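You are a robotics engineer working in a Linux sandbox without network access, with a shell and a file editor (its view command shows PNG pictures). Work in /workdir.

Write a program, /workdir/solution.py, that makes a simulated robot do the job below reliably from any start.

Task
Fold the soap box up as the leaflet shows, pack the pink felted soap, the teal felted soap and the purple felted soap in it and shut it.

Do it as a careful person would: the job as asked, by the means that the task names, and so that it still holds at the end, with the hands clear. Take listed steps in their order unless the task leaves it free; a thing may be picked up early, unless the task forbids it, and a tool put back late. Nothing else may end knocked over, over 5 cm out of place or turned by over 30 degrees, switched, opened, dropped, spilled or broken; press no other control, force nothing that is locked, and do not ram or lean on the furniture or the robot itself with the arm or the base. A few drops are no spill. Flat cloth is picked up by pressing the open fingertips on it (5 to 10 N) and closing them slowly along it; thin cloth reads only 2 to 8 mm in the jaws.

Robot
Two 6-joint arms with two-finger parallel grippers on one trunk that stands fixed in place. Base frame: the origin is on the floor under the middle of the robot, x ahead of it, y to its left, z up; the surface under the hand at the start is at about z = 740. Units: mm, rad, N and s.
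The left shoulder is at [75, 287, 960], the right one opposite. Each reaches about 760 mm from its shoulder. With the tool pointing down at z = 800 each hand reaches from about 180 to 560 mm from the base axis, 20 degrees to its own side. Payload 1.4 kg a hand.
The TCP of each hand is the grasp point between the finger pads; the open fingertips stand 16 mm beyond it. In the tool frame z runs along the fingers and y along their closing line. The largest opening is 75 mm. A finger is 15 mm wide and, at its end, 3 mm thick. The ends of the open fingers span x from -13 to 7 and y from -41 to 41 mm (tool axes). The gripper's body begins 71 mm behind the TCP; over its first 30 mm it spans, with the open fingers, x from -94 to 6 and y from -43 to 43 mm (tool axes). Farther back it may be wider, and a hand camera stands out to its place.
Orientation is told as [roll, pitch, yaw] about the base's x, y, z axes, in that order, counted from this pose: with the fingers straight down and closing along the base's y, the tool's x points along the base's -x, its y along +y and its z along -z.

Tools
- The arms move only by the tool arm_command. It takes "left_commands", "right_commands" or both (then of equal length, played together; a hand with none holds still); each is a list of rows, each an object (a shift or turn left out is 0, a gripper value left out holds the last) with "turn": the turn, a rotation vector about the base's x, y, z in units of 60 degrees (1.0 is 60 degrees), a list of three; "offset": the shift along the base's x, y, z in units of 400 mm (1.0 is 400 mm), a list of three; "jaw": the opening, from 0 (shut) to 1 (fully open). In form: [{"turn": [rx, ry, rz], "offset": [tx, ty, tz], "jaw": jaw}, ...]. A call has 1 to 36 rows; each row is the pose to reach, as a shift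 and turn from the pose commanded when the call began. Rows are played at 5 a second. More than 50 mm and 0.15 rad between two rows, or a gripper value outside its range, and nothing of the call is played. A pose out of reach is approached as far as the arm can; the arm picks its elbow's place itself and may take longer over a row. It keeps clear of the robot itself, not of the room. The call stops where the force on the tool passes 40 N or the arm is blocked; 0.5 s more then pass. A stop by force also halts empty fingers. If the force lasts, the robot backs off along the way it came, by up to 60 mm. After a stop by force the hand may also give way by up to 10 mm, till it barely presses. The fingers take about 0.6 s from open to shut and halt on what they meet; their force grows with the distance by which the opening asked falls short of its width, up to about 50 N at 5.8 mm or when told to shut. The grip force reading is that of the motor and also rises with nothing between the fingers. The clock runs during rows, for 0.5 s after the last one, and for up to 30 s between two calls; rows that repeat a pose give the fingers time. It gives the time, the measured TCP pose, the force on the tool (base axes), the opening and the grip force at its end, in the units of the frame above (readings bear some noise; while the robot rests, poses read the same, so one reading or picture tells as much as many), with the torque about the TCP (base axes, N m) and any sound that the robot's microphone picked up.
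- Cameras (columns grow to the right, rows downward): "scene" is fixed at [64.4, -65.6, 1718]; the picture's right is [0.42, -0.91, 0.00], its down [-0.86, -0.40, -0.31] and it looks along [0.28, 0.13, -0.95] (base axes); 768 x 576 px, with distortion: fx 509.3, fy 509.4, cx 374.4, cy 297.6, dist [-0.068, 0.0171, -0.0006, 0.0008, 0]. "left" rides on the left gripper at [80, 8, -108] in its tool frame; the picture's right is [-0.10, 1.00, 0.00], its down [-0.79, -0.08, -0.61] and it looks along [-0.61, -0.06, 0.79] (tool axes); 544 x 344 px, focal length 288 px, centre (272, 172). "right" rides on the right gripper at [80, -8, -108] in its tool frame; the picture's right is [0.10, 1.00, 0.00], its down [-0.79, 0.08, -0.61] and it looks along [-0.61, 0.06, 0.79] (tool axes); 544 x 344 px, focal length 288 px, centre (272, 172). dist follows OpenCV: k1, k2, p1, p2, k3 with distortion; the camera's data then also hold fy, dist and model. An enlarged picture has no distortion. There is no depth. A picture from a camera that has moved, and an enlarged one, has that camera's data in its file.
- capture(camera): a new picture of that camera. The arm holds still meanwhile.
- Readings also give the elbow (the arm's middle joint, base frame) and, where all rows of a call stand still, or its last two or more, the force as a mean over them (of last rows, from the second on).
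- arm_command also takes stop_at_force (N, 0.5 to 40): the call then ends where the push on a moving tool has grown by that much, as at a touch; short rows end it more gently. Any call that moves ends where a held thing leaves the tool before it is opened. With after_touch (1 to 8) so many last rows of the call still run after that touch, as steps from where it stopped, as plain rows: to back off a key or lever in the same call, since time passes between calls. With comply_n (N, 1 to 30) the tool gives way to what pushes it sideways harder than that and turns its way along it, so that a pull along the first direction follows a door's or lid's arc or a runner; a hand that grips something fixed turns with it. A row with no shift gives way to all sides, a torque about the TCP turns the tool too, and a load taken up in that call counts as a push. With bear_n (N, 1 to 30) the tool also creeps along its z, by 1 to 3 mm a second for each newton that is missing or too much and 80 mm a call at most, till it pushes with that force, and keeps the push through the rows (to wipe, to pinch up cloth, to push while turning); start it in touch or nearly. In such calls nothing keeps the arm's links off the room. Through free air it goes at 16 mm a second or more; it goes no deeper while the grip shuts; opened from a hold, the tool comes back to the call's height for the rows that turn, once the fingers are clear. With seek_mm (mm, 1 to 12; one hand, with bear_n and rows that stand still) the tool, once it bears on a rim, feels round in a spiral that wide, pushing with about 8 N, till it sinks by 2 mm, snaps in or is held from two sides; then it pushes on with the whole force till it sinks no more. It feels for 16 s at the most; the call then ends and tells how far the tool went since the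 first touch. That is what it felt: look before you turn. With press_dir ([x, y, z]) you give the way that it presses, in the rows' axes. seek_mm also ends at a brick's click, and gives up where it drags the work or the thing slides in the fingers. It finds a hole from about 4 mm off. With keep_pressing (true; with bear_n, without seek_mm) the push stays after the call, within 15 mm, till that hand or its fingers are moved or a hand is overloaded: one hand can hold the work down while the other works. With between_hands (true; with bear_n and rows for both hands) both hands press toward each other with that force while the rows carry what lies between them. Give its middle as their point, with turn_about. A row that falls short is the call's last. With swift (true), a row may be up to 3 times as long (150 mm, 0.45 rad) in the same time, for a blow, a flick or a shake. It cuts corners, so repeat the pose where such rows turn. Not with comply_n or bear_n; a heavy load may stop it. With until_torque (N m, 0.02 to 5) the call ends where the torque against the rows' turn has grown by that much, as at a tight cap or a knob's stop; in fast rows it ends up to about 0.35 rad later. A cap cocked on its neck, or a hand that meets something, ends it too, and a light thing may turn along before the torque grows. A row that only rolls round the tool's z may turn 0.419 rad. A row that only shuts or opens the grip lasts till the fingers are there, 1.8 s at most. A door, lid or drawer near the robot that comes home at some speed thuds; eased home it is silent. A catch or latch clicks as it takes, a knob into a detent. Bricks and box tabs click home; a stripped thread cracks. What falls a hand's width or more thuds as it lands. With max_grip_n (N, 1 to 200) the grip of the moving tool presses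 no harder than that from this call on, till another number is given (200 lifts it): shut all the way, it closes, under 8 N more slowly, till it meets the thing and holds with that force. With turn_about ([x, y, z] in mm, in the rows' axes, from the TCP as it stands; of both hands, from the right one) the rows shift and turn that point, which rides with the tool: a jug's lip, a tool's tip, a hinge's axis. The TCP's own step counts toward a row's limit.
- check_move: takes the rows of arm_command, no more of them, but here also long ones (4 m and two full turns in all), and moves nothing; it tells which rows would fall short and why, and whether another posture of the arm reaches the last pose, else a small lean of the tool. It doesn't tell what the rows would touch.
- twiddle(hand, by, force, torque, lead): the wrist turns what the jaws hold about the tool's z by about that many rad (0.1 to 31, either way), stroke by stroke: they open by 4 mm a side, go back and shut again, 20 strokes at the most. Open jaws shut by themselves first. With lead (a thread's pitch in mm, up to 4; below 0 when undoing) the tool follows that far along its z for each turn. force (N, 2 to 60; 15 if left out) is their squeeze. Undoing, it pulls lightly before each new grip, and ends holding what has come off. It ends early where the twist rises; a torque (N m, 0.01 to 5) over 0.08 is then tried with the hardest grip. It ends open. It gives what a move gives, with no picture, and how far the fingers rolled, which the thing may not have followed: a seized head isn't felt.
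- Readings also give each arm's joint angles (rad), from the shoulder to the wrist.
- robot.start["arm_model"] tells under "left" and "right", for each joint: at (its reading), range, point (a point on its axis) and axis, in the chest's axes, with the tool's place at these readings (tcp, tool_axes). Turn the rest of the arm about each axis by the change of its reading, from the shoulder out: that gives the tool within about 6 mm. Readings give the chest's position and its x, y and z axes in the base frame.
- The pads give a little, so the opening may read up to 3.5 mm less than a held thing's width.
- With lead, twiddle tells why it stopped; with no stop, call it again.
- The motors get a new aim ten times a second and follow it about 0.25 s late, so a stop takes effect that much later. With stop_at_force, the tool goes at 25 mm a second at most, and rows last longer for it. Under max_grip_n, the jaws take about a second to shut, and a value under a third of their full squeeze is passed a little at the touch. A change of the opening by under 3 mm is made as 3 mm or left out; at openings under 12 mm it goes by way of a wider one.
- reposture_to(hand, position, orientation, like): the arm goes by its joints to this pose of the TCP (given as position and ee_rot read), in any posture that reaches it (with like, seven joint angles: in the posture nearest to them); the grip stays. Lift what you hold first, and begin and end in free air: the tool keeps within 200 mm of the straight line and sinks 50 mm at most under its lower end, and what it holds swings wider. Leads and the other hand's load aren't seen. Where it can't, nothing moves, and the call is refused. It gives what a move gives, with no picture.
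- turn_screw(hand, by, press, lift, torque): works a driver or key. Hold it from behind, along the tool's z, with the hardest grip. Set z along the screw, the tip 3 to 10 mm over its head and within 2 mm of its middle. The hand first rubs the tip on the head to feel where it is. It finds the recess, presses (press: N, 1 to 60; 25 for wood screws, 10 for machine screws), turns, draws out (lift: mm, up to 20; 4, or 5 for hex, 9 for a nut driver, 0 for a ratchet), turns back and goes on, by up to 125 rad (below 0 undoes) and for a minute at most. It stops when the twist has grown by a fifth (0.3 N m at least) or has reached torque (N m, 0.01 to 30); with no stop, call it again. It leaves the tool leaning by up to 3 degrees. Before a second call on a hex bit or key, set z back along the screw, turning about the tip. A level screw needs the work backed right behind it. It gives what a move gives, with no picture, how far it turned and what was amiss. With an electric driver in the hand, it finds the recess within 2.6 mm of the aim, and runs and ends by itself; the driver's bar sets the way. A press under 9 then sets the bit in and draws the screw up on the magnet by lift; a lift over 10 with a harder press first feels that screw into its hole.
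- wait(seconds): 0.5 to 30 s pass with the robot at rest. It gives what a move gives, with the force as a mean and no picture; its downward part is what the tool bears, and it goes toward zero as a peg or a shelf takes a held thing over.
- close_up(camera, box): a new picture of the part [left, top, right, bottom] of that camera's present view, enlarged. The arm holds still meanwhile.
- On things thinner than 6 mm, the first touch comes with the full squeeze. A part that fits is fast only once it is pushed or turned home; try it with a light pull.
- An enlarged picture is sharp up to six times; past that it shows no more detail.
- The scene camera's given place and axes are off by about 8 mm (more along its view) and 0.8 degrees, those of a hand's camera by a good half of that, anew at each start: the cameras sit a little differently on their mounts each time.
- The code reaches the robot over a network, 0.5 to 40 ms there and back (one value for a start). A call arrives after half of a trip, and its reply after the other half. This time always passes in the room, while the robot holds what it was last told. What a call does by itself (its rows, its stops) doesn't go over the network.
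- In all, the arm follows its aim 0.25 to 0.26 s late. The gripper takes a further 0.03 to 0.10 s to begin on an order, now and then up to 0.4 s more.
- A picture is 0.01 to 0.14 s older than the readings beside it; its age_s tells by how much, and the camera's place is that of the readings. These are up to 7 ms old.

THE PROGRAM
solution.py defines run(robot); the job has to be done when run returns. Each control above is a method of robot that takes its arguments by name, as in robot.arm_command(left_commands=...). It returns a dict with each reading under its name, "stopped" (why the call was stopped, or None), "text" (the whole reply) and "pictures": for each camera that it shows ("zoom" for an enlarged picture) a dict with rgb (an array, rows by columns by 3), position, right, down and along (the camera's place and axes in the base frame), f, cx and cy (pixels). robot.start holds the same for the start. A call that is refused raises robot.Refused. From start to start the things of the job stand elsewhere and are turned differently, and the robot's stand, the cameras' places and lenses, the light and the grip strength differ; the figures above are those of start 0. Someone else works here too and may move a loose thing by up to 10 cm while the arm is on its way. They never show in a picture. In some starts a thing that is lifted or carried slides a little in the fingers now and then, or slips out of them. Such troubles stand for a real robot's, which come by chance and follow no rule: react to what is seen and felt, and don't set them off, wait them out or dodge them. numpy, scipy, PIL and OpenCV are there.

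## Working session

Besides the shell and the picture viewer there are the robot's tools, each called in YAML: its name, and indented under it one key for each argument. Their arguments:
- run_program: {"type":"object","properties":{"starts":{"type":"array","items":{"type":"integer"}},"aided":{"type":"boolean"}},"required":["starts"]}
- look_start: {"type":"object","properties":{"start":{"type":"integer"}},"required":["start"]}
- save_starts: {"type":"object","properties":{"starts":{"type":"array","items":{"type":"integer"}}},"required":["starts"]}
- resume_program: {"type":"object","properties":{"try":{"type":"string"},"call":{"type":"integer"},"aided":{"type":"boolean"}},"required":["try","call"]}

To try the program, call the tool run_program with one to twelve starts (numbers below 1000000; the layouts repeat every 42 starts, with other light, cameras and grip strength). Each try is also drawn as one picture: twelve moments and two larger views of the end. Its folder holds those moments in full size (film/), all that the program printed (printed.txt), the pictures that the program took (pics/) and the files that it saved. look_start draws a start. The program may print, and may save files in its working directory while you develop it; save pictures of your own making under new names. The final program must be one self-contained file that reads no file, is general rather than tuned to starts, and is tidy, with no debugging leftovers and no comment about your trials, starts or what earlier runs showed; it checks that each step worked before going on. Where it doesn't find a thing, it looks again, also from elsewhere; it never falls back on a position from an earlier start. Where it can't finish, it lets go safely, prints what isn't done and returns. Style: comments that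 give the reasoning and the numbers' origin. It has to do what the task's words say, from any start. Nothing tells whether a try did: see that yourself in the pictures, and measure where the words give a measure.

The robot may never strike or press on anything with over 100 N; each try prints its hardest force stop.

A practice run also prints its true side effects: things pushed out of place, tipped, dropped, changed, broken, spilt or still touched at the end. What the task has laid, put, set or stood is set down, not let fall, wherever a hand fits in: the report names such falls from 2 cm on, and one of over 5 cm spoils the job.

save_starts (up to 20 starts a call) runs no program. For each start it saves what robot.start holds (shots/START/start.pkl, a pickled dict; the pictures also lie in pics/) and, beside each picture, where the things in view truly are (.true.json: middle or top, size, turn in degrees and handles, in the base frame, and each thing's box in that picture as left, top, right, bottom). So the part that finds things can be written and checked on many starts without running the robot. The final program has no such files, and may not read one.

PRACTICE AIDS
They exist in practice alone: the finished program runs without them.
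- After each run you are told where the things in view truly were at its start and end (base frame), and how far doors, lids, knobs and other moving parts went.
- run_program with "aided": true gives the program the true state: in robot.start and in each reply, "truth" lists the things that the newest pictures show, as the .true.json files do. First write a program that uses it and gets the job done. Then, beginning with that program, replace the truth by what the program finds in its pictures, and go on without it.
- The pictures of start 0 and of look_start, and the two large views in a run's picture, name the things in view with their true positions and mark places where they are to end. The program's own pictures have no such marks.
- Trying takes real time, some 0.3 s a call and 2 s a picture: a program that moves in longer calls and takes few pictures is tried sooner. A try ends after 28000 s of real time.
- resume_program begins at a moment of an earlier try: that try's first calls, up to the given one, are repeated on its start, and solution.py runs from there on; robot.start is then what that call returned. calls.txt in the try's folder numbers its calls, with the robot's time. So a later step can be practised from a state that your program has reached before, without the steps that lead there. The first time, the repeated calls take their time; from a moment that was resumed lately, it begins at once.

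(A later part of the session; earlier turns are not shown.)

```bash
cd /workdir && wc -l src/* && cat cfg.json && cat src/g_pack.py
```

```text
   259 src/a_geom.py
   446 src/b_see.py
   140 src/c_find.py
   389 src/d_move.py
   202 src/e_plan.py
   683 src/f_fold.py
   382 src/g_pack.py
   146 src/h_run.py
  2647 total
{"attempts":5}


# ---------------------------------------------------------------- packing

# Places (u, v, yaw) that leave room for the fingers between the soaps, and for wings and flap round them.
SEATS = [(0, 41, 0), (35, -29, 90), (-35, -29, 90)]
# A soap's middle when it lies on the tray or in the box.
SOAP_Z = TABLE + 15


class Grasp:
    """Poses across a soap's short side. The hand leans along the soap; the fingers may roll a little across it."""

    def __init__(self, hand, flip, lean, rolls, turned):
        self.hand, self.flip, self.lean, self.rolls, self.turned = hand, flip, lean, rolls, turned

    def pose(self, xy, yaw, roll, up):
        R = turn(EZ, yaw) @ turn(EX, roll) @ turn(EY, self.lean) @ aim(-EZ, EY * self.flip)
        return Pose([*xy, SOAP_Z + up], R, (0, 0, 10))

    def take(self, spot, up=0):
        return self.pose(spot.xy, spot.yaw, self.rolls[0], up)

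    def put(self, box, seat, up=0):
        return self.pose(box.world([*seat[:2], 0])[:2], box.yaw + seat[2] + self.turned, self.rolls[1], up)


def plan_grasp(box, fixtures, spot, seat, hands=HANDS, misses=0):
    """A grasp that suits where a soap lies and its seat, or the one of them that is given.

    To a hand the soap may prove to lie nearer or farther than to the scene camera, the more so after `misses`.
    """
    def poses(grasp):
        ends = [grasp.put(box, seat)] if seat else []
        if spot:
            slack = 10 + 10 * misses if spot.xy[0] > 330 else -6
            ends.append(grasp.take(spot).shifted(slack * unit([*(spot.xy - shoulder(grasp.hand)[:2]), 0])))
        return [pose for end in ends for pose in (end, end.shifted(EZ * 80), end.withdrawn(80))]

    options = [(abs(lean) / 6 + (abs(a) + abs(b)) / 3 + 4 * (hand == "left"), hand, Grasp(hand, flip, lean, (a, b), turned))
               for hand, flip, lean, a, b, turned in itertools.product(
                   hands, (1, -1), (0, 10, -10, 18, -18, 25, -25, 34, -34), (0, 8, -8), (0, 8, -8), (0, 180))]
    # The baskets on the bench are 50 mm high, the soaps on their tray 27.
    return choose(options, poses, np.vstack([fixtures, card_spheres(box)]), 62, floor=46 - 5 * misses)


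def grasp_for(rig, colour, spot, seat):
    return plan_grasp(rig.box, rig.fixtures, spot, seat, misses=rig.futile[colour] % 4)


def locate_soaps(rig):
    """Looks for the soaps with the scene camera, then with the hands' cameras over the box and the bench."""
    rig.park()
    view, spots = rig.look("scene"), dict.fromkeys(SOAPS, Spot(0, None, 0))
    for x, y in [(330, -200), rig.box.xy, *itertools.product((560, 330), (-100, -380, 250)), (None, None)]:
        spots = {colour: max(spot, find_soap(view, colour, SOAP_Z), key=lambda s: s.quality) for colour, spot in spots.items()}
        if x is None or min(spot.quality for spot in spots.values()) > 0.5:
            break
        hand = "right" if y < 100 else "left"
        if poses := viewpoints(rig, hand, vec(x, y, TABLE)):
            rig.park(OTHER[hand])
            rig.travel(hand, poses[len(poses) // 2])
            view = rig.look(hand)
    log('  spots', *[(round(s.quality * 100), s.xy) for s in spots.values()])  #D
    for colour, spot in spots.items():
        if spot.quality < 0.36:
            raise Mishap("the " + colour + " soap is not to be seen")
    return spots


def look_at_soap(rig, hand, colour, spot, z=SOAP_Z):
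    """The soap as the hand's camera has it, with the yaw that is nearest to the expected one."""
    found = find_soap(rig.look(hand), colour, z, spot.xy)
    found = found._replace(yaw=spot.yaw + (found.yaw - spot.yaw + 90) % 180 - 90)
    log('  soap', colour, found.quality * 100, found.xy, found.yaw, 'expected', spot.xy, spot.yaw, [(t['centre'], t['yaw']) for n, t in rig.robot.new.items() if colour in n])  #D
    return found


def draw_nearer(rig, colour, spot):
    """The shut fingers hook a soap that is too far for a grasp: pressed from above, it would take the tray along."""
    way, out = turn(EZ, spot.yaw) @ EY, vec(*spot.xy - shoulder("right")[:2], 0)
    way = way * np.sign(way @ out) if abs(way @ unit(out)) > 0.8 else unit(out)

    def poses(site, at=spot):
        R = aim(way * sin(site[0]) - EZ * cos(site[0]), way * site[1])
        behind = Pose(vec(*at.xy, SOAP_Z - 1) + way * 38, R)
        # A grasp reaches 550 mm from the shoulder.
        return [behind.shifted(EZ * 60), behind.shifted(EZ * 24), behind, behind.shifted(way * min(525 - way @ out, -40))]

    options = [(tilt / 10, "right", (tilt, flip)) for tilt in (30, 37, 44, 51, 58) for flip in (1, -1)]
    site = feasible(choose(options, poses, rig.fixtures, 0), "the " + colour + " soap").site
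    rig.travel("right", poses(site)[0], jaw=0)
    found = look_at_soap(rig, "right", colour, spot)
    if found.quality < 0.3 or np.linalg.norm(found.xy - spot.xy) > 30:
        return
    _, over, behind, end = poses(site, found)
    rig.move("right", over, speed=6)
    rig.settle("right", 1.5)
    rig.move("right", behind, end, speed=6)
    rig.move("right", end.shifted(way * 14 + EZ * 10), end.shifted(way * 14 + EZ * 50))


def set_down(rig, hand, pose):
    """Returns whether the soap was held to the end. Leaving along the fingers keeps it in the hand's picture."""
    rig.move(hand, pose.shifted(EZ * 10))
    rig.settle(hand, 1.5)
    rig.move(hand, pose.shifted(-EZ), speed=6)
    kept = rig.opening(hand) > 35
    if kept:
        rig.grip(hand, 57)
    rig.move(hand, pose.withdrawn(80), speed=15)
    return kept


def move_soap(rig, colour, spot, seat):
    """Takes a soap to its seat; returns whether it is seen to lie there."""
    plan = grasp_for(rig, colour, spot, seat)
    rig.futile[colour] += 1
    _, hand, grasp, _ = feasible(plan, "the " + colour + " soap")
    rig.park(OTHER[hand])
    rig.travel(hand, grasp.take(spot).withdrawn(80), jaw=66)
    found = look_at_soap(rig, hand, colour, spot)
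    if (found.quality < 0.3 or np.linalg.norm(found.xy - spot.xy) > 40 or abs(found.yaw - spot.yaw) > 25
            or ease(hand, [grasp.take(found, up) for up in (0, 80)], rig.fixtures)[0] < -6):
        return False
    rig.move(hand, grasp.take(found, 30))
    rig.settle(hand, 1.5)
    rig.move(hand, grasp.take(found), speed=8)
    # Felt gives: the gripped soap reads 46 to 48 mm.
    if rig.pose(hand, (0, 0, 10)).x[2] > SOAP_Z + 7 or not 40 < rig.grip(hand, 0, 30, rows=6) < 56:
        draw_out(rig, hand, 66, 0, 70)
        return False
    rig.futile[colour] = 0
    try:
        rig.move(hand, grasp.take(found, 80))
        if rig.opening(hand) > 35:
            rig.travel(hand, grasp.put(rig.box, seat, 80), carrying=True)
        if rig.opening(hand) < 35:
            return False
        rig.observe(hand)
        # The soap may have slid along the fingers.
        pose, here = grasp.put(rig.box, seat), rig.pose(hand, (0, 0, 10)).x
        held = look_at_soap(rig, hand, colour, Spot(0, here[:2], rig.box.yaw + seat[2]), here[2])
        length = turn(EZ, rig.box.yaw + seat[2]) @ EX
        slid = np.clip((held.xy - here[:2]) @ length[:2], -25, 25) * (held.quality > 0.3)
        kept = set_down(rig, hand, pose.shifted(-length * slid))
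    except Mishap:
        if 35 < rig.opening(hand) and rig.jaw[hand] == 0:
            rig.travel(hand, grasp.take(found, 80), carrying=True)
            set_down(rig, hand, grasp.take(found))
        raise
    placed = look_at_soap(rig, hand, colour, Spot(0, pose.x[:2], rig.box.yaw + seat[2]))
    return kept and placed.quality > 0.28 and np.linalg.norm(placed.xy - pose.x[:2]) < 13


def next_place(rig, colour, spots, seat):
    """The seat; or, if no grasp suits both ends of the way, a place at which the grasp can be changed."""
    box, spot = rig.box, spots[colour]

    def margin(start, end):
        return grasp_for(rig, colour, start, end).margin

    def stops():
        if not rig.seated:
            yield from SEATS[:0:-1]
        room = free_bench(rig.look("scene"), box, rig.bare)
        taken = np.vstack([card_points(box)[:, :2], *(other.xy for other in spots.values())])
        places = [vec(x, y) for x, y in itertools.product(range(330, 511, 45), range(-340, 1, 48))]
        places = [xy for xy in places if xy[0] > BENCH["edge"] + 70 and room(xy[None]) > 70 and cdist([xy], taken).min() > 105]
        for xy in sorted(places, key=lambda xy: np.linalg.norm(xy - [400, -130]))[:5]:
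            yield from ((*box.local([*xy, 0])[:2], yaw) for yaw in (90, 45, 135, 0))

    best, top = seat, margin(spot, seat)
    for stop in stops() if top < 4 else ():
        there = Spot(1, box.world([*stop[:2], 0])[:2], box.yaw + stop[2])
        if np.linalg.norm(there.xy - spot.xy) > 30 and (first := margin(spot, stop)) > top + 3:
            both = min(first, margin(there, seat)) - 3
            best, top = (stop, both) if both > top else (best, top)
        if top >= 4:
            break
    return best


def pack(rig):
    """Nearest first, which clears the tray for sliding the farther ones; one that lies askew in the box before all."""
    def margin(colour, seat):
        return grasp_for(rig, colour, spots[colour], seat).margin

    last = None
    for _ in range(14):
        make_room(rig, room_to_finish)
        spots = locate_soaps(rig)
        in_box = {colour: abs(rig.box.local([*spot.xy, 0])[:2]).max() < 70 for colour, spot in spots.items()}
        rig.seated = {colour: seat for colour, seat in rig.seated.items() if in_box[colour]}
        if len(rig.seated) == len(SOAPS):
            return
        last = colour = min((colour for colour in SOAPS if colour not in rig.seated), key=lambda colour: (
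            not in_box[colour], colour != last, np.linalg.norm(spots[colour].xy - shoulder("right")[:2])))
        if spots[colour].xy[0] > 500 and margin(colour, None) < 6:
            draw_nearer(rig, colour, spots[colour])
            continue
        free = [seat for seat in SEATS if seat not in rig.seated.values()]
        seat = free[0] if free[0] == SEATS[0] else max(free, key=lambda seat: min(margin(colour, seat), ENOUGH))
        place = next_place(rig, colour, spots, seat)
        if move_soap(rig, colour, spots[colour], place) and place == seat:
            rig.seated[colour] = seat
    raise Mishap("the soaps will not go in")


# ---------------------------------------------------------------- shutting

SHUT = {"back": 88, "lid": 93, "flap": 87}
# A lid that is let go springs back to anywhere between the table and upright.
LID_ASTRAY = {BACK: [(back, lid) for back in between(0, 90) for lid in (back / 8, back / 2, back)]
              + [(90, lid) for lid in between(12, 60)], ("flap",): between(15, 90)}


def lever(hinge, box, angle, force=0):
    """The shut fingers are behind the lid, which has swung by this angle; first the back wall turns, then the lid."""
    reach = np.interp(angle, [125, 160], [140, 65])
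    place = vec(0, CARD / 2) + WALL * heading(min(angle, 90)) + reach * heading(angle) + 2.5 * heading(angle - 90)
    roll, lean = (np.interp(angle, [30, 90, 160], keys) for keys in ([-58, -40, -45], [-42, -28, -15]))
    return hinge.tip(box, place, roll, 0, 0, heading(angle + 90) * force * 140 / reach, lean + hinge.lean)


def behind(hinge, box, outside, up, press=0):
    """The shut fingers stand on the table this far behind the back wall, as a stop for the box."""
    return hinge.tip(box, (-outside, up), -18, 0, 0, (0, -press), hinge.lean - 10)


def on_lid(hinge, box, rise, back, roll, opening, force=(0, 0)):
    """One fingertip is on the lid, `back` mm behind the flap; the lid rises to the front by this angle."""
    place = vec(2 * HALF, WALL + CARD / 2) + (LID - back) * heading(rise) + CARD / 2 * heading(rise + 90)
    return hinge.tip(box, place, roll, opening, -1, force)


def tucking(hinge, box, rise, force=3):
    """The other finger meets the flap 18 mm below its crease and bends it in, so that its edge clears the front wall."""
    return on_lid(hinge, box, rise, 52, rise - 25, 50, -force * heading(rise))


def plan_lever(box, fixtures):
    def poses(hinge):
        return ([lever(hinge, box, 8).withdrawn(30), *(lever(hinge, box, a, 1.2) for a in (8, 30, 60, 90, 125, 160)),
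                 behind(hinge, box, 6, 1.5, 12)])

    return choose(hinges("back", ["left"], leans=(0, 10, -10, 20, -20, 32)), poses, fixtures, 0)


def plan_tuck(box, fixtures, back):
    def poses(hinge):
        return [on_lid(hinge, box, 20, 36, 0, 75).shifted(EZ * 50), tucking(hinge, box, 19), tucking(hinge, box, 9),
                on_lid(hinge, box, 0, 48, -1, 75, (0, -6))]

    other = [arm_spheres("left", pose.joints("left"), 0) for pose in (lever(back, box, 160), behind(back, box, 6, 1.5))]
    return choose(hinges("front", ["right"]), poses, np.vstack([fixtures, *other]), 70)


def room_to_finish(box, fixtures):
    """The margin of a place for all that remains once the wings are up."""
    margin, _, back, _ = plan_lever(box, fixtures)
    if margin < -20:
        return margin
    return min(margin, plan_tuck(box, fixtures, back).margin, plan_flap(box, fixtures).margin,
               *(plan_grasp(box, fixtures, None, seat, ["right"]).margin - 4 for seat in SEATS[1:]))


def swing_lid(rig, hinge):
    """Pushes the lid over until it is 20 degrees short of shut; the wings go inside the walls on the way."""
    box = rig.box
    R, t = box.placed()["lid"]
    start = max(a for a in range(1, 150) if a == 1 or (t - lever(hinge, box, a).x) @ R[:, 2] > 22)
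    first = lever(hinge, box, start)
    rig.travel("left", first.withdrawn(30), jaw=0)
    if rig.opening("left") > 1.2:
        raise Mishap("the fingers have caught the card")
    rig.unsure = dict(LID_ASTRAY)
    arc = [lever(hinge, box, a, 1.2) for a in np.linspace(start, 160, int((160 - start) / 5) + 2)[1:]]
    rig.move("left", first)
    # A finger that has not got under the lid shoves the box instead: after 45 degrees that shows.
    if start < 45:
        rig.move("left", *arc[:9], speed=15)
        if np.linalg.norm(rig.belief.shifted_to_fit([rig.overview()], ~MOVES_WITH["back"], 60, 6).box.xy - box.xy) > 18:
            raise Mishap("the lid does not come up")
        del arc[:9]
    rig.move("left", *arc, speed=15)
    rig.belief.angles |= {"back": 90, "lid": 70}


def check_lid(rig):
    rig.unsure = {("lid",): between(30, 80)}
    try:
        rig.observe("right")
    finally:
        rig.unsure = dict(LID_ASTRAY)
    if rig.box.angles["lid"] < 58:
        raise Mishap("the wings have caught on the walls")


def tuck_flap(rig, hinge, back):
    """The right hand takes the lid over and leads the flap in; the left one keeps the box from sliding."""
    box = rig.box
    rig.move("right", on_lid(hinge, box, 19, 36, 0, 75))
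    rig.settle("right", 1.5)
    here = rig.pose("left")
    rig.move("left", here, here.shifted(box.R @ [0, 10, 20]), behind(back, box, 20, 75), behind(back, box, 14, 10), speed=15)
    rig.settle("left")
    rig.move("left", *(behind(back, box, 6, 1.5, press) for press in (0, 4, 12)), speed=4)
    truth(rig, f'stop {hinge.felt(rig, "right")} {hinge.felt(rig, "right", 1)}', 'right')  #D
    keep(rig, 'stop')  #D
    for force in (3, 4, 5):
        rig.move("right", tucking(hinge, box, 19, force), jaw=50, speed=4)
        # The box slides until it meets the stop, and that takes the push away: the hand follows it.
        slid = (rig.pose("right", rig.goal["right"].at).x - rig.goal["right"].x) @ box.R @ EY
        box = Box(box.world([0, np.clip(slid - 2, 0, 14), 0])[:2], box.yaw, box.angles)
        rig.move("right", tucking(hinge, box, 19, force), speed=4)
        truth(rig, f'in {slid:.0f} {hinge.felt(rig, "right")} {hinge.felt(rig, "right", 1)}', 'right')  #D
        rig.move("right", *(tucking(hinge, box, rise, force) for rise in (16, 13, 10, 8)), speed=4)
        truth(rig, f'down {hinge.felt(rig, "right")} {hinge.felt(rig, "right", 1)}', 'right')  #D
        # A flap that stands on the front wall holds the finger up at 80 mm.
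        if hinge.felt(rig, "right")[1] < 77:
            break
    else:
        raise Mishap("the flap does not go in")
    rig.move("right", tucking(hinge, box, 8, 0), speed=6)
    rig.move("right", on_lid(hinge, box, 7, 48, -2, 75), jaw=75, speed=3)
    press_home(rig, hinge, box)
    draw_out(rig, "left", back=40)


def press_home(rig, hinge, box):
    rig.move("right", *(on_lid(hinge, box, 0, 48, -1, 75, (0, -press)) for press in (2, 6)), speed=4)
    truth(rig, f'home {hinge.felt(rig, "right")} {hinge.felt(rig, "right", 1)}', 'right')  #D
    rig.wait(3)
    rest = on_lid(hinge, box, 0, 48, -1, 75)
    rig.move("right", rest, rest.shifted(EZ * 35), speed=2)


def lid_offset(rig):
    """How far from its place (mm) the white print on the lid's front is seen; None if it is not seen.

    Open or shut, the box has the same outline. A lid that is 8 degrees short shows its print 7 mm aside.
    """
    rig.park()
    view, trial = rig.overview(), rig.belief.copy()
    trial.angles |= SHUT
    box = trial.followed([view], {}).box
    field = Map(view, box.xy, (120, 120), 1, TABLE + 41).search(
        "paper", [box.yaw], lambda yaw: [rectangle((-79, -20), (79, 20), yaw)], 6)
    log('print', field.quality * 100, box.local([*field.xy, 0])[:2])  #D
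    if field.quality > 0.3 and (offset := np.linalg.norm(field.xy - box.world([-2.5, -55, 0])[:2])) < 16:
        rig.belief.put(box)
        return offset


def shut(rig):
    for tries_left in (4, 3, 2, 1, 0):
        offset = lid_offset(rig)
        if offset is not None and offset < 7:
            return
        if not tries_left:
            raise Mishap("the lid does not stay shut")
        if offset is None and rig.box.angles["back"] + rig.box.angles["lid"] > 140:
            rig.belief.angles |= dict.fromkeys(BACK + ("flap",), 50)
            rig.unsure = dict(LID_ASTRAY)
            rig.observe()
        if lid_height(rig.box) < 18:
            fold_flap(rig, SOAP_SIZE[2] + 2)
        if rig.box.angles["back"] < 45:
            make_room(rig, room_to_finish)
        back = feasible(plan_lever(rig.box, rig.fixtures), "the lid").site
        hinge = feasible(plan_tuck(rig.box, rig.fixtures, back), "the flap").site
        if offset is None:
            swing_lid(rig, back)
        rig.travel("right", on_lid(hinge, rig.box, 20, 36, 0, 75).shifted(EZ * 50), jaw=75)
        if offset is None:
            check_lid(rig)
            tuck_flap(rig, hinge, back)
        else:
            rig.move("right", on_lid(hinge, rig.box, 15, 48, -1, 75))
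            press_home(rig, hinge, rig.box)
        rig.belief.angles |= SHUT
```

```bash
cd /workdir && cat src/h_run.py && cat dev.py && cat build.py
```

```text
# ---------------------------------------------------------------- the job

ATTEMPTS = 10


def locate_box(rig):
    """Searches all the bench for the box, with the arms out of the way. Creases in doubt may stand at either end."""
    rig.park()
    try:
        return rig.observe(mm=25)
    except Mishap:
        view = rig.look("scene")
    shapes = [rig.box] + [rig.box.changed(dict(zip(names, np.atleast_1d(states[k]))))
                          for names, states in rig.unsure.items() for k in (0, len(states) // 2, -1)]
    spot, shape = max(((find_box(view, shape), shape) for shape in shapes), key=lambda pair: pair[0].quality)
    log('find_box', *spot)  #D
    if spot.quality < 0.5:
        raise Mishap("the box is not to be seen")
    rig.belief.put(Box(spot.xy, spot.yaw, shape.angles))
    rig.observe(mm=30, deg=6)


def calibrate(rig, hand):
    """Three looks at the blank, each with another roll of the wrist, tell the errors of an arm and its camera."""
    poses, views = viewpoints(rig, hand, rig.box.world([0, 0, 0])), []
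    if len(poses) < 10:
        poses = viewpoints(rig, hand, rig.box.world([-80, -80 * SIDE[hand], 0]))
    for share in (0.03, 0.5, 0.97):
        rig.travel(hand, poses[int(share * len(poses))], jaw=75)
        views.append(rig.look(hand))
    rig.gains[hand], tips = white_balance(views), finger_tips(views)
    if tips is not None:
        rig.belief.learn_mount(views[0], tips)
    for view in views:
        view.balance(rig.gains[hand])
        view.correct(rig.belief.state)
        view.cover(view.arms)
    poor = 0
    for view in views:
        belief, match = rig.belief.calibrated(view)
        log(' calibrate', hand, match * 100, np.degrees(belief.arm_errors(hand)[:6]), belief.arm_errors(hand)[6:9], rig.box.xy, tips is None)  #D
        poor += match < 0.65
        if match > 0.55:
            rig.believe(belief)
            view.correct(belief.state)
            rig.bare |= bare_bench(view)
    if poor > 1:
        raise Mishap("the blank is not where it was")
    # The robot's head and arms may hide the near part of the bench from the scene camera.
    for y in (150, 400) if hand == "left" else (-50,):
        poses = viewpoints(rig, hand, vec(BENCH["edge"] + 110, y, TABLE))
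        for pose in poses[len(poses) // 4::len(poses) // 2 + 1]:
            rig.travel(hand, pose)
            rig.bare |= bare_bench(rig.look(hand))
    rig.park(hand)


def find_fixtures(rig, view, margin=0):
    rig.bare |= bare_bench(view)
    leaflet, BENCH["edge"] = find_leaflet(view), bench_edge(view, bare_bench(view))
    log(' edge', BENCH["edge"], *leaflet)  #D
    if leaflet.quality > 0.6:
        rig.fixtures = leaflet_spheres(leaflet) + [0, 0, 0, margin]


def survey(rig):
    """Finds the blank and the leaflet, and calibrates the arms."""
    rig.believe(Belief())
    rig.park()
    view = rig.look("scene")
    rig.gains["scene"] = white_balance([view])
    view.balance(rig.gains["scene"])
    blank = find_box(view, rig.box)
    if blank.quality < 0.5:
        raise Mishap("the blank is not to be seen")
    rig.belief.put(Box(blank.xy, blank.yaw))
    # An arm that is not yet calibrated may be 25 mm off.
    find_fixtures(rig, view, 15)
    rig.observe(mm=30, deg=6)
    for hand in HANDS:
        calibrate(rig, hand)
    found, total = agreement(rig.box, [rig.overview()])
    if found < 0.55 * total:
        raise Mishap("the blank has been moved")
    view = rig.look("scene")
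    find_fixtures(rig, view)
    bench = bench_map(view)
    rig.bare |= bench.drawn(bench.outlines(rig.box), bench.corner, rig.bare.shape) > 0


def back_off(rig):
    """Lets go of the card and takes both hands out of the way, as far as that can be done."""
    hands = sorted(HANDS, key=lambda hand: hand in rig.holding)
    rig.holding.clear()
    for hand in hands:
        if rig.pose(hand).x[2] < TABLE + 230:
            with contextlib.suppress(Mishap, rig.robot.Refused):
                rig.move(hand, rig.pose(hand))
                # A fold springs open between the fingers, and would ride along in jaws that are less than 60 mm apart.
                draw_out(rig, hand, np.clip(rig.opening(hand) + 16, 60 * (rig.opening(hand) > 1), 75), 45, 20)
    for hand in HANDS * 2:
        with contextlib.suppress(Mishap, rig.robot.Refused):
            rig.park(hand)


def persist(rig, step, *arguments):
    """Does a step; after a mishap it backs off, finds the box again and goes on from what it sees."""
    for attempt in range(ATTEMPTS):
        try:
            if attempt and step is not survey:
                locate_box(rig)
            return step(rig, *arguments)
        except Exception as mishap:
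            # A refused call or a fit that breaks down on a poor picture is met in the same way.
            reason = mishap
            if not isinstance(mishap, (Mishap, rig.robot.Refused)): log('CRASH', traceback.format_exc()[-900:])  #D
            rig.mishaps += 1
            log('MISHAP', rig.robot.n, str(mishap)[:200])  #D
            back_off(rig)
    raise GiveUp(reason)


STEPS = [("finding the blank", survey),
         ("the side walls", fold_sides),
         *((f"the {side} {end} ear", fold_ear, f"{side} {end} ear") for end in ("front", "back") for side in ("far", "near")),
         ("the front wall", fold_front),
         ("the back wall", fold_back),
         *((f"the {side} wing", fold_upright, side + " wing") for side in ("near", "far")),
         ("the flap", fold_flap),
         ("packing the soaps", pack),
         ("shutting the lid", shut)]


def run(robot):
    return dev_run(robot, globals())  #D
    rig = Rig(robot)
    for done, (_, *step) in enumerate(STEPS):
        try:
            persist(rig, *step)
        except GiveUp as reason:
            print(f"Stopped because {reason}. Not done: {', '.join(name for name, *_ in STEPS[done:])}.")
            return
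    back_off(rig)
    print("The box is folded, packed and shut.")
import pickle,time,sys,traceback
import numpy as np,cv2
np.set_printoptions(precision=1,suppress=True,linewidth=200)
from card import NAMES as _N
TN={'soap box '+v:k.replace('F',' front ear').replace('B',' back ear').replace('W',' wing') for k,v in _N.items()}
class D: out=None;last={};n=0;t0=time.process_time()
def log(*a):
    if D.out is None: D.out=open('log.txt','w')
    print(*[round(float(x),1) if isinstance(x,(float,np.floating)) else x for x in a],file=D.out,flush=True)
class Spy:
    """logs odd texts, counts calls, keeps truth"""
    def __init__(s,r,n=0): s._r=r;s.n=n;s.start=r.start;s.T={};s.Refused=r.Refused;s.note(r.start)
    def note(s,d):
        s.new={t['name']:t for t in d.get('truth',[])};s.T.update(s.new)
    def __getattr__(s,k):
        def f(**kw):
            d=getattr(s._r,k)(**kw);s.n+=1
            if k in('capture','close_up'): s.note(d)
            else:
                x=[l[:200].replace('; the commanded pose is now the measured one','') for l in d['text'].split('\n') if not l.startswith(('left_','right_','chest','t:','stops so far','left joints allow','right joints allow'))]
                if x and k=='arm_command': log('  TEXT',s.n,x)
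            return d
        return f
short=lambda k:''.join(w[0] for w in k.split()).upper() if ' ' in k else k
def true_angles(rig): return {TN[k]:t['now'] for k,t in rig.robot.T.items() if k in TN}
def truth(rig,tag='',cam=None):
    if cam and rig.robot.T: rig.robot.capture(camera=cam)
    b=rig.robot.T.get('soap box');a=true_angles(rig);ch={k:v for k,v in a.items() if abs(v-D.last.get(k,0))>1.5};D.last.update(ch)
    log(rig.robot.n,tag,'(%d %d %d%s)'%(*b['centre'][:2],b['yaw'],' tilt %d'%b['tilt'] if b.get('tilt') else '') if b else '',' '.join(f'{short(k)}={v:.0f}' for k,v in ch.items()))
def pack_view(v):
    d={k:x for k,x in v.__dict__.items() if k not in('tan','light','raw')};d['rgb']=cv2.imencode('.png',np.clip(v.rgb,0,255).astype(np.uint8))[1];d['covered']=cv2.imencode('.png',v.covered)[1];return d
def unpack(d,View):
    v=View.__new__(View);v.__dict__.update(d);s=v.rgb=cv2.imdecode(d['rgb'],1).astype(np.float32);v.covered=cv2.imdecode(d['covered'],0)
    v.tan=s[...,0]-s[...,1];v.light=s[...,0]+s[...,1]+8;return v
def seen(rig,views,new,ratio):
    b=new.box;T=true_angles(rig);U=[n for c in rig.unsure for n in c]
    pickle.dump(([pack_view(v) for v in views],rig.belief.__dict__,dict(rig.unsure),T,rig.robot.T.get('soap box')),open(f'v{rig.robot.n:04d}.pkl','wb'))
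    odd=' '.join('!%s=%.0f'%(short(k),b.angles[k]) for k in T if abs(T[k]-b.angles[k])>6 and k not in U)
    truth(rig,'  seen %.0f %.0f %.0f %s %s %.2f |'%(*b.xy,b.yaw,' '.join('%s=%.0f'%(short(k),b.angles[k]) for k in U),odd,ratio))
class Box_: pass
def keep(rig,name):
    d={k:v for k,v in rig.__dict__.items() if k!='robot'};d['edge']=type(rig).view.__globals__['BENCH']['edge'];d['reading']={k:v for k,v in rig.reading.items() if k!='pictures'}
    class P(pickle.Pickler):
        def persistent_id(s,o): return o.__name__ if isinstance(o,type) and o.__module__==type(rig).__module__ else None
    P(open(name+'.pkl','wb')).dump((d,rig.robot.n));log('KEEP',name,'call',rig.robot.n,'cpu %d'%(time.process_time()-D.t0))
def restore(robot,path,G):
    class U(pickle.Unpickler):
        def persistent_load(s,k): return G[k]
    d,n=U(open('/workdir/runs/'+path+'.pkl','rb')).load();rig=G['Rig'].__new__(G['Rig']);rig.__dict__.update(d);rig.robot=Spy(robot,n)
    for h in rig.sent:
        if isinstance(rig.sent[h],tuple): rig.sent[h]=rig.asked[h]+rig.lead[h]
    B=rig.belief
    if len(B.state)==33:
        i=np.r_[0:9,15:27,33:45];s=np.zeros(45);s[i]=B.state;c=np.diag(np.r_[[1]*3,np.tile([1]*6+[9]*3+[1e-5]*3+[1]*6,2),[1]*6]*1.);c[np.ix_(i,i)]=B.cov;B.state,B.cov=s,c
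        for h in rig.parks: rig.parks[h]=rig.parks[h]-B.arm_errors(h)[:6]
    rig.believe(B);G['BENCH']['edge']=rig.edge
    if not hasattr(rig,'flattened'): rig.flattened=set()
    if not hasattr(rig,'futile'): rig.futile=G['Counter']()
    if not hasattr(rig,'mishaps'): rig.mishaps=0
    if not hasattr(rig,'bare'): rig.bare=np.zeros((191,321),bool)
    return rig
def offline(path,G):
    D.out=sys.stdout;return restore(type('R',(),{'start':{},'Refused':0}),path,G)
def overlay(G,box,view,name,s=2):
    im=cv2.resize(np.clip(view.rgb,0,255).astype(np.uint8),None,fx=s,fy=s,interpolation=cv2.INTER_CUBIC)
    _,_,px,_,backed=G['visible_edges'](box,view)
    for p,b in zip(px,backed): cv2.circle(im,tuple(int(round(x)) for x in (p+.5)*s-.5),1,(0,80,255) if b else (255,0,0),-1)
    cv2.imwrite(name,im[...,::-1])
def dev_run(robot,G):
    import json,os
    cfg=json.load(open('/workdir/cfg.json'));first=0;G['ATTEMPTS']=cfg.get('attempts',2)
    if 'resume' in cfg:
        a,b=cfg['resume'].split('/');rig=restore(robot,(a if '_' in a else a+'_'+os.getcwd().split('_')[-1])+'/'+b,G);first=cfg['step']
        if 'code' in cfg: exec(open('/workdir/'+cfg['code']).read(),G|{'rig':rig})
    else: rig=G['Rig'](Spy(robot))
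    for k,(name,*step) in enumerate(G['STEPS']):
        if k<first or k>cfg.get('last',99): continue
        log('STEP',k,name)
        try: G['persist'](rig,*step)
        except G['GiveUp'] as e: log('GIVEUP',e);return
        except Exception: log('CRASH',traceback.format_exc()[-900:]);return
        keep(rig,'s%d'%k)
    if 'after' in cfg: exec(open('/workdir/'+cfg['after']).read(),G|{'rig':rig})
    if 'last' not in cfg: G['back_off'](rig);rig.wait(5);truth(rig,'END','scene');log('DONE t',rig.reading['t'])

def trace(rig,hands):
    from scipy.spatial.transform import Rotation
    if not hasattr(D,'tr'): D.tr=open('trace.txt','w')
    who=[f.name for f in traceback.extract_stack() if f.name not in('trace','together','follow','move','grip')][-1]
    f=lambda x:' '.join('%5.1f'%k for k in x);b=rig.box
    for h in hands:
        g=rig.goal[h];p=rig.pose(h,g.at)
        print('%d %-10s %s goal %s off %s turn %s F %s push %s jaw %.0f/%.1f %.0fN |%.0f|'%(rig.robot.n,who[:10],h[0],f(b.local(g.x)),f((p.x-g.x)@b.R),f(np.degrees(Rotation.from_matrix(p.R@g.R.T).as_rotvec())@b.R),f(g.force@b.R),f(rig.push(h,g.at)@b.R),rig.jaw[h],rig.opening(h),rig.reading[h+'_gripper_force'],np.linalg.norm(rig.reading[h+'_contact_force'])),file=D.tr,flush=True)

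def brief(s):
    if isinstance(s,tuple): return [brief(x) for x in s]
    if not hasattr(s,'__dict__'): return s
    s=getattr(s,'hinge',s)
    return {k: (round(float(v)) if np.isscalar(v) else v) for k, v in vars(s).items() if (np.isscalar(v) and not isinstance(v, str)) or k=='rolls'}
import glob,sys,re
src=''.join(open(f).read() for f in sorted(glob.glob('/workdir/src/[a-z]_*.py')))
open('/workdir/core.py','w').write(src)
clean=''.join(l for l in src.splitlines(True) if not l.rstrip().endswith('#D'))
open('/workdir/final.py','w').write(clean)
if 'dev' in sys.argv: open('/workdir/solution.py','w').write("import sys;sys.path.insert(0,'/workdir')\n"+src)
if 'final' in sys.argv: open('/workdir/solution.py','w').write(clean)
```

```bash
cd /workdir && cat src/e_plan.py && sed -n 1,140p src/a_geom.py
```

```text
# ---------------------------------------------------------------- choosing the arms' places

ENOUGH = 12
LEANS = (0, 15, -15, 28, -28)
# The x at which the bench begins, once it has been seen.
BENCH = {"edge": 0}
Plan = namedtuple("Plan", "margin hand site partners")


def ease(hand, poses, obstacles, opening=75, floor=0):
    """How well an arm can take these poses: the least of its margins, each scaled to millimetres."""
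    joints = [pose.joints(hand) for pose in poses]
    if min(map(joint_room, joints)) < 0:
        return -1000, None
    margins, shapes = [], []
    for pose, q in zip(poses, joints):
        loaded, s = pose.command(hand), arm_spheres(hand, q, opening)
        # The arm is 516 mm long to the wrist when the elbow reads 0.24; it needs 2 mm of that to spare.
        spare = 516 * (1 - np.cos((min(q[2], loaded[2]) - 0.24) / 2)) - 2
        margins += [200 * (min(joint_room(loaded), joint_room(q)) - 0.03), 2 * spare,
                    body_room(arm_spheres(hand, loaded, opening) if pose.force.any() else s),
                    (s[:-8, 2] - s[:-8, 3]).min() - TABLE - floor, gap(s[:-8], obstacles)]
        if pose.force[2] < -8:
            margins.append(pose.x[0] - BENCH["edge"] - 8)
        shapes.append(s)
    return min(margins), shapes


def choose(options, poses, obstacles, opening=75, partners=(), floor=0):
    """The best of the options (cost, hand, site), judged by the `poses` that a site asks for.

    All of the hand but its fingers has to stay `floor` mm above the table.
    """
    best, top = Plan(-1000, None, None, ()), -1000
    for cost, hand, site in sorted(options, key=lambda option: option[0]):
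        if ENOUGH - cost <= top:
            break
        margin, shapes = ease(hand, poses(site), obstacles, opening, floor)
        helpers = []
        for partner in partners:
            if margin - cost > max(top, -30):
                room, press = partner.beside(shapes)
                margin = min(margin, room)
                helpers.append(press)
        if len(helpers) == len(partners) and min(margin, ENOUGH) - cost > top:
            best, top = Plan(margin, hand, site, helpers), min(margin, ENOUGH) - cost
    return best


def feasible(plan, what):
    log('plan', what, plan.margin, plan.hand, *map(brief, (plan.site, *plan.partners)))  #D
    if plan.margin < -6:
        raise Mishap("the arms have no room for " + what)
    return plan


def viewpoints(rig, hand, target):
    """Poses that show a place to the hand's camera from 300 mm, in the order of the wrist's roll."""
    obstacles, found = rig.obstacles(hand), []
    for tilt, way, spin in np.random.default_rng(rig.mishaps).uniform(0, [40, 360, 360], (700, 3)):
        R = aim(level(way) * sin(tilt) - EZ * cos(tilt), level(spin))
        sight = R @ [-0.61, 0, 0.79]
        pose = Pose(target - 300 * sight, R, (80, 0, -108))
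        q = pose.joints(hand)
        if sight[2] < -0.75 and joint_room(q) > 0.15 and rig.clearance(hand, q, obstacles) > 40:
            found.append((q[5] * SIDE[hand], pose))
    return [pose for _, pose in sorted(found, key=lambda pair: pair[0])]


def lowest_corner(R):
    """A fingertip is 14 mm wide: of a leaning one, only a corner touches."""
    return -7 * np.sign(round(R[2, 0], 1))


class Press:
    """Fingertips that press down on a spot of the box. The hand tilts toward `away`; it closes along `spin`."""

    def __init__(self, spot, tilt, away, spin):
        self.spot, self.tilt, self.away, self.spin = spot, tilt, away, spin

    def axes(self, box):
        return box.R @ aim(-EZ * cos(self.tilt) - level(self.away) * sin(self.tilt), level(self.spin))

    def pose(self, box, press=0, up=0, pull=0):
        R = self.axes(box)
        return Pose(box.world(self.spot) + EZ * up, R, (lowest_corner(R), 0, TIP), pull - EZ * press)


def presses(spots, tilts, aways):
    return [Press(*way) for way in itertools.product(spots, tilts, aways, range(0, 360, 30))]


class Clamp:
    """The fingers pinch a standing side wall at half its height, and hold it 2 degrees short of upright."""

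    def __init__(self, hinge):
        self.hinge = hinge

    def pose(self, box, press=0, up=0):
        return self.hinge.tip(box, (-1, 26 + up), -2, 0, 0, (0, -press))


class Partner:
    """Ways for the other hand to press meanwhile; each is worked out only when it is asked for.

    Its fingers may touch only the panels in `touching`.
    """

    def __init__(self, hand, box, fixtures, ways, press, touching=(), during=slice(None)):
        self.hand, self.box, self.ways, self.press, self.during = hand, box, ways, press, during
        self.obstacles, self.known = np.vstack([fixtures, card_spheres(box)]), {}
        self.untouched = card_spheres(box, names=[name for name in NAMES if name not in touching])

    def beside(self, shapes):
        """The margin and the way that suit best beside the working arm."""
        best, worker = (-1000, None), np.vstack(shapes[self.during])
        for way in self.ways:
            if way not in self.known:
                poses = [way.pose(self.box, self.press), way.pose(self.box, 0, 50)]
                margin, own = ease(self.hand, poses, self.obstacles, 0)
                if own:
                    margin = min(margin, gap(own[0][-8:], self.untouched) + ENOUGH)
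                self.known[way] = margin, own
            margin, own = self.known[way]
            if margin > best[0]:
                best = max(best, (min(margin, gap(own[0], worker) - 10), way), key=lambda pair: pair[0])
                if best[0] >= ENOUGH:
                    break
        return best


def base_holder(hand, box, fixtures, floor=CARD):
    """The left hand holds the base at its back, leaning to the left; the right one the other way round."""
    s = -SIDE[hand]
    spots = [(u, 30 * s, floor) for u in (0, -35, 35)]
    return Partner(hand, box, fixtures, presses(spots, (30, 42, 18), (90 * s, 60 * s, 120 * s)), 18)


class Hinge:
    """Poses astride a crease whose parent lies on the table, `along` mm from the box's middle.

    Places and forces are told as (inward of the crease, up). The hand's top rolls inward, for prising
    by `roll`; it may lean along the crease, and `flip` tells which finger is the inner one.
    """

    def __init__(self, name, along, flip, lean=0, roll=35):
        _, point, axis, _ = PANELS[name]
        self.name, self.along, self.flip, self.lean, self.roll = name, along, flip, lean, roll
        self.axis = vec(*axis, 0)
        self.out = np.cross(EZ, self.axis)
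        self.origin = vec(*point, 0) + abs(self.axis) * along

    def end(self):
        """The panel that has the free edge, and that edge's distance from the crease in the flat blank."""
        steps = np.arange(0.25, 60, 0.5)
        line = (self.origin + steps[:, None] * self.out)[:, :2]
        return max(((n, steps[inside(PANELS[n][3], line)].max(initial=0) + 0.25) for n in NAMES), key=lambda e: e[1])

    def place(self, x):
        """Inward and up for a point in box coordinates."""
        return vec((self.origin - x) @ self.out, x[2])

    def edge(self, box):
        """How far out the free edge stands, and at what angle."""
        name, width = self.end
        inward, up = self.place(box.point(name, *(self.origin + self.out * width)[:2]))
        return -inward, np.degrees(np.arctan2(up - CARD / 2, -inward))

    def tip(self, box, place, roll, opening=0, finger=-1, force=(0, 0), lean=None):
        """The inner (-1) or the outer (1) fingertip is at this place and pushes with this force."""
        R = box.R @ turn(self.axis, roll) @ turn(self.out, self.lean if lean is None else lean)
        R = R @ aim(-EZ, self.out * self.flip)
        return Pose(box.world(self.origin - self.out * place[0] + EZ * place[1]), R,
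                    (lowest_corner(R), finger * self.flip * opening / 2, TIP),
                    EZ * force[1] - box.R @ self.out * force[0])

    def pose(self, box, inward, up, roll, opening, press=0, share=0, shove=0):
        """The inner fingertip is at this place; the outer one bears this `share` of the press."""
        pose = self.tip(box, (inward, up), roll, opening, -1, (shove, -press))
        aside = EY * self.flip * opening * share
        return Pose(pose.x + pose.R @ aside, pose.R, pose.at + aside, pose.force)

    def above(self, box):
        return self.pose(box, 30, 110, -3, 75)

    def felt(self, rig, hand, finger=-1):
        """Where a fingertip really is."""
        return self.place(rig.box.local(rig.pose(hand, (0, finger * self.flip * rig.opening(hand) / 2, TIP)).x))


def hinges(name, hands, alongs=(0,), leans=LEANS, rolls=(35,)):
    return [(abs(lean) / 4 + abs(along - alongs[0]) / 20 + (35 - roll) / 2 + (flip < 0) / 2, hand,
             Hinge(name, along, flip, lean, roll))
            for hand, along, flip, lean, roll in itertools.product(hands, alongs, (1, -1), leans, rolls)]


def heading(angle):
    """Inward and up along a panel that has risen by this angle."""
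    return vec(-cos(angle), sin(angle))
"""Folds the soap box as its leaflet shows, packs the three soaps and shuts it.

The card's outline is fitted to every picture. That tells where the box lies and how far each crease
is folded, and it calibrates the arms and cameras. A crease keeps about 0.63 of the angle at which it
was held for some seconds, less 5 degrees, so every panel is bent well past its place.
"""
import contextlib
import functools
import itertools
import re
from collections import Counter, namedtuple

import cv2
import numpy as np
from scipy.ndimage import gaussian_filter, map_coordinates, maximum_filter1d
from scipy.spatial.distance import cdist
from scipy.spatial.transform import Rotation
from dev import *  #D

HANDS = ("left", "right")
TABLE = 740.0
EX, EY, EZ = np.eye(3)


class GiveUp(Exception):
    """A step has failed and cannot be repaired."""


class Mishap(Exception):
    """Something went otherwise than planned: back off, look again and repeat the step."""


def vec(*x):
    return np.array(x, float)


def unit(x):
    return np.asarray(x, float) / np.linalg.norm(x)


def sin(deg):
    return np.sin(np.radians(deg))


def cos(deg):
    return np.cos(np.radians(deg))


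def level(deg):
    return vec(cos(deg), sin(deg), 0)


def rot(rotvec):
    return cv2.Rodrigues(np.asarray(rotvec, float))[0]


def turn(axis, deg):
    return rot(np.asarray(axis, float) * np.radians(deg))


def rotvec(R):
    return Rotation.from_matrix(R).as_rotvec()


def aim(along, closing):
    """Tool axes for fingers that point `along` and close as near to `closing` as that allows."""
    z = unit(along)
    y = unit(closing - z * (z @ closing))
    return np.c_[np.cross(y, z), y, z]


# ---------------------------------------------------------------- the arms
# Link lengths and ranges are those of robot.start["arm_model"], without its locked third joint.

SIDE = {"left": -1, "right": 1}
DOWN = np.diag([-1.0, 1, -1])
Q_MIN = vec(-2.583, -1.536, 0.035, -1.536, 0.035, -2.059)
Q_MAX = vec(3.019, 2.059, 3.054, 1.536, 3.107, 2.059)
Q_SQUARE = vec(0, 0, np.pi / 2, np.pi / 2, np.pi / 2, 0)
WRIST_TO_TCP = vec(44, 0, 166.3)
# An arm's errors are six joint offsets, and the shift and turn of its shoulder. The robot's own readings
# and commands know of none; all else goes by what the cameras have found out so far.
NO_ERRORS = np.zeros(12)
KNOWN_ERRORS = dict.fromkeys(HANDS, NO_ERRORS)


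def shoulder(hand):
    return vec(60, -300 * SIDE[hand], 960)


def links(hand, q, errors=None):
    """Place and axes of the six links; the last is the tool."""
    errors = KNOWN_ERRORS[hand] if errors is None else errors
    s, d = SIDE[hand], q + errors[:6] - Q_SQUARE
    R1 = rot(errors[9:12]) @ rot(EZ * s * d[0])
    R2 = R1 @ rot(EY * d[1])
    R3 = R2 @ rot(EY * d[2])
    R4 = R3 @ rot(EY * d[3])
    R5 = R4 @ rot(-EX * s * d[4])
    R6 = R5 @ rot(-EZ * s * d[5]) @ DOWN
    p1 = shoulder(hand) + errors[6:9]
    p2 = p1 + R1 @ [20, 0, 0]
    p3 = p2 + R2 @ [0, 0, 264]
    p4 = p3 + R3 @ [245, 0, 60]
    p5 = p4 + R4 @ [0, 0, -74]
    return [(p1, R1), (p2, R2), (p3, R3), (p4, R4), (p5, R5), (p5 + R6 @ WRIST_TO_TCP, R6)]


def forward(hand, q, errors=None):
    return links(hand, q, errors)[5]


def inverse(hand, p, R):
    """Joint angles (elbow up) for a tool pose, or None beyond the arm's length."""
    s, errors = SIDE[hand], KNOWN_ERRORS[hand]
    stand = rot(errors[9:]).T
    w = stand @ (p - R @ WRIST_TO_TCP - shoulder(hand) - errors[6:9])
    swing = np.arctan2(w[1], w[0])
    Q = rot(-EZ * swing) @ stand @ R @ DOWN
    pitch = np.arctan2(Q[0, 2], Q[2, 2])
    x = np.hypot(w[0], w[1]) - 20 + 74 * np.sin(pitch)
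    z = w[2] + 74 * np.cos(pitch)
    k = (264 ** 2 + x * x + z * z - 245 ** 2 - 60 ** 2) / (2 * 264 * np.hypot(x, z))
    if abs(k) > 1:
        return None
    upper = np.arctan2(x, z) - np.arccos(k)
    fore = np.arctan2(x - 264 * np.sin(upper), z - 264 * np.cos(upper)) - np.arctan2(245, 60)
    lean, roll = np.arcsin(np.clip(-Q[1, 2], -1, 1)), np.arctan2(Q[1, 0], Q[1, 1])
    return Q_SQUARE - errors[:6] + [s * swing, upper, fore - upper, pitch - fore, -s * lean, -s * roll]


def joint_room(q):
    """Radians to the nearest end of a joint's range."""
    return -1.0 if q is None else min((q - Q_MIN).min(), (Q_MAX - q).min())


def jacobian(hand, q, point, errors=None):
    """Motion (mm, rad) of a point that rides with the tool, for each radian of each joint."""
    L, s = links(hand, q, errors), SIDE[hand]
    axes = np.array([s * L[0][1][:, 2], L[1][1][:, 1], L[2][1][:, 1], L[3][1][:, 1],
```

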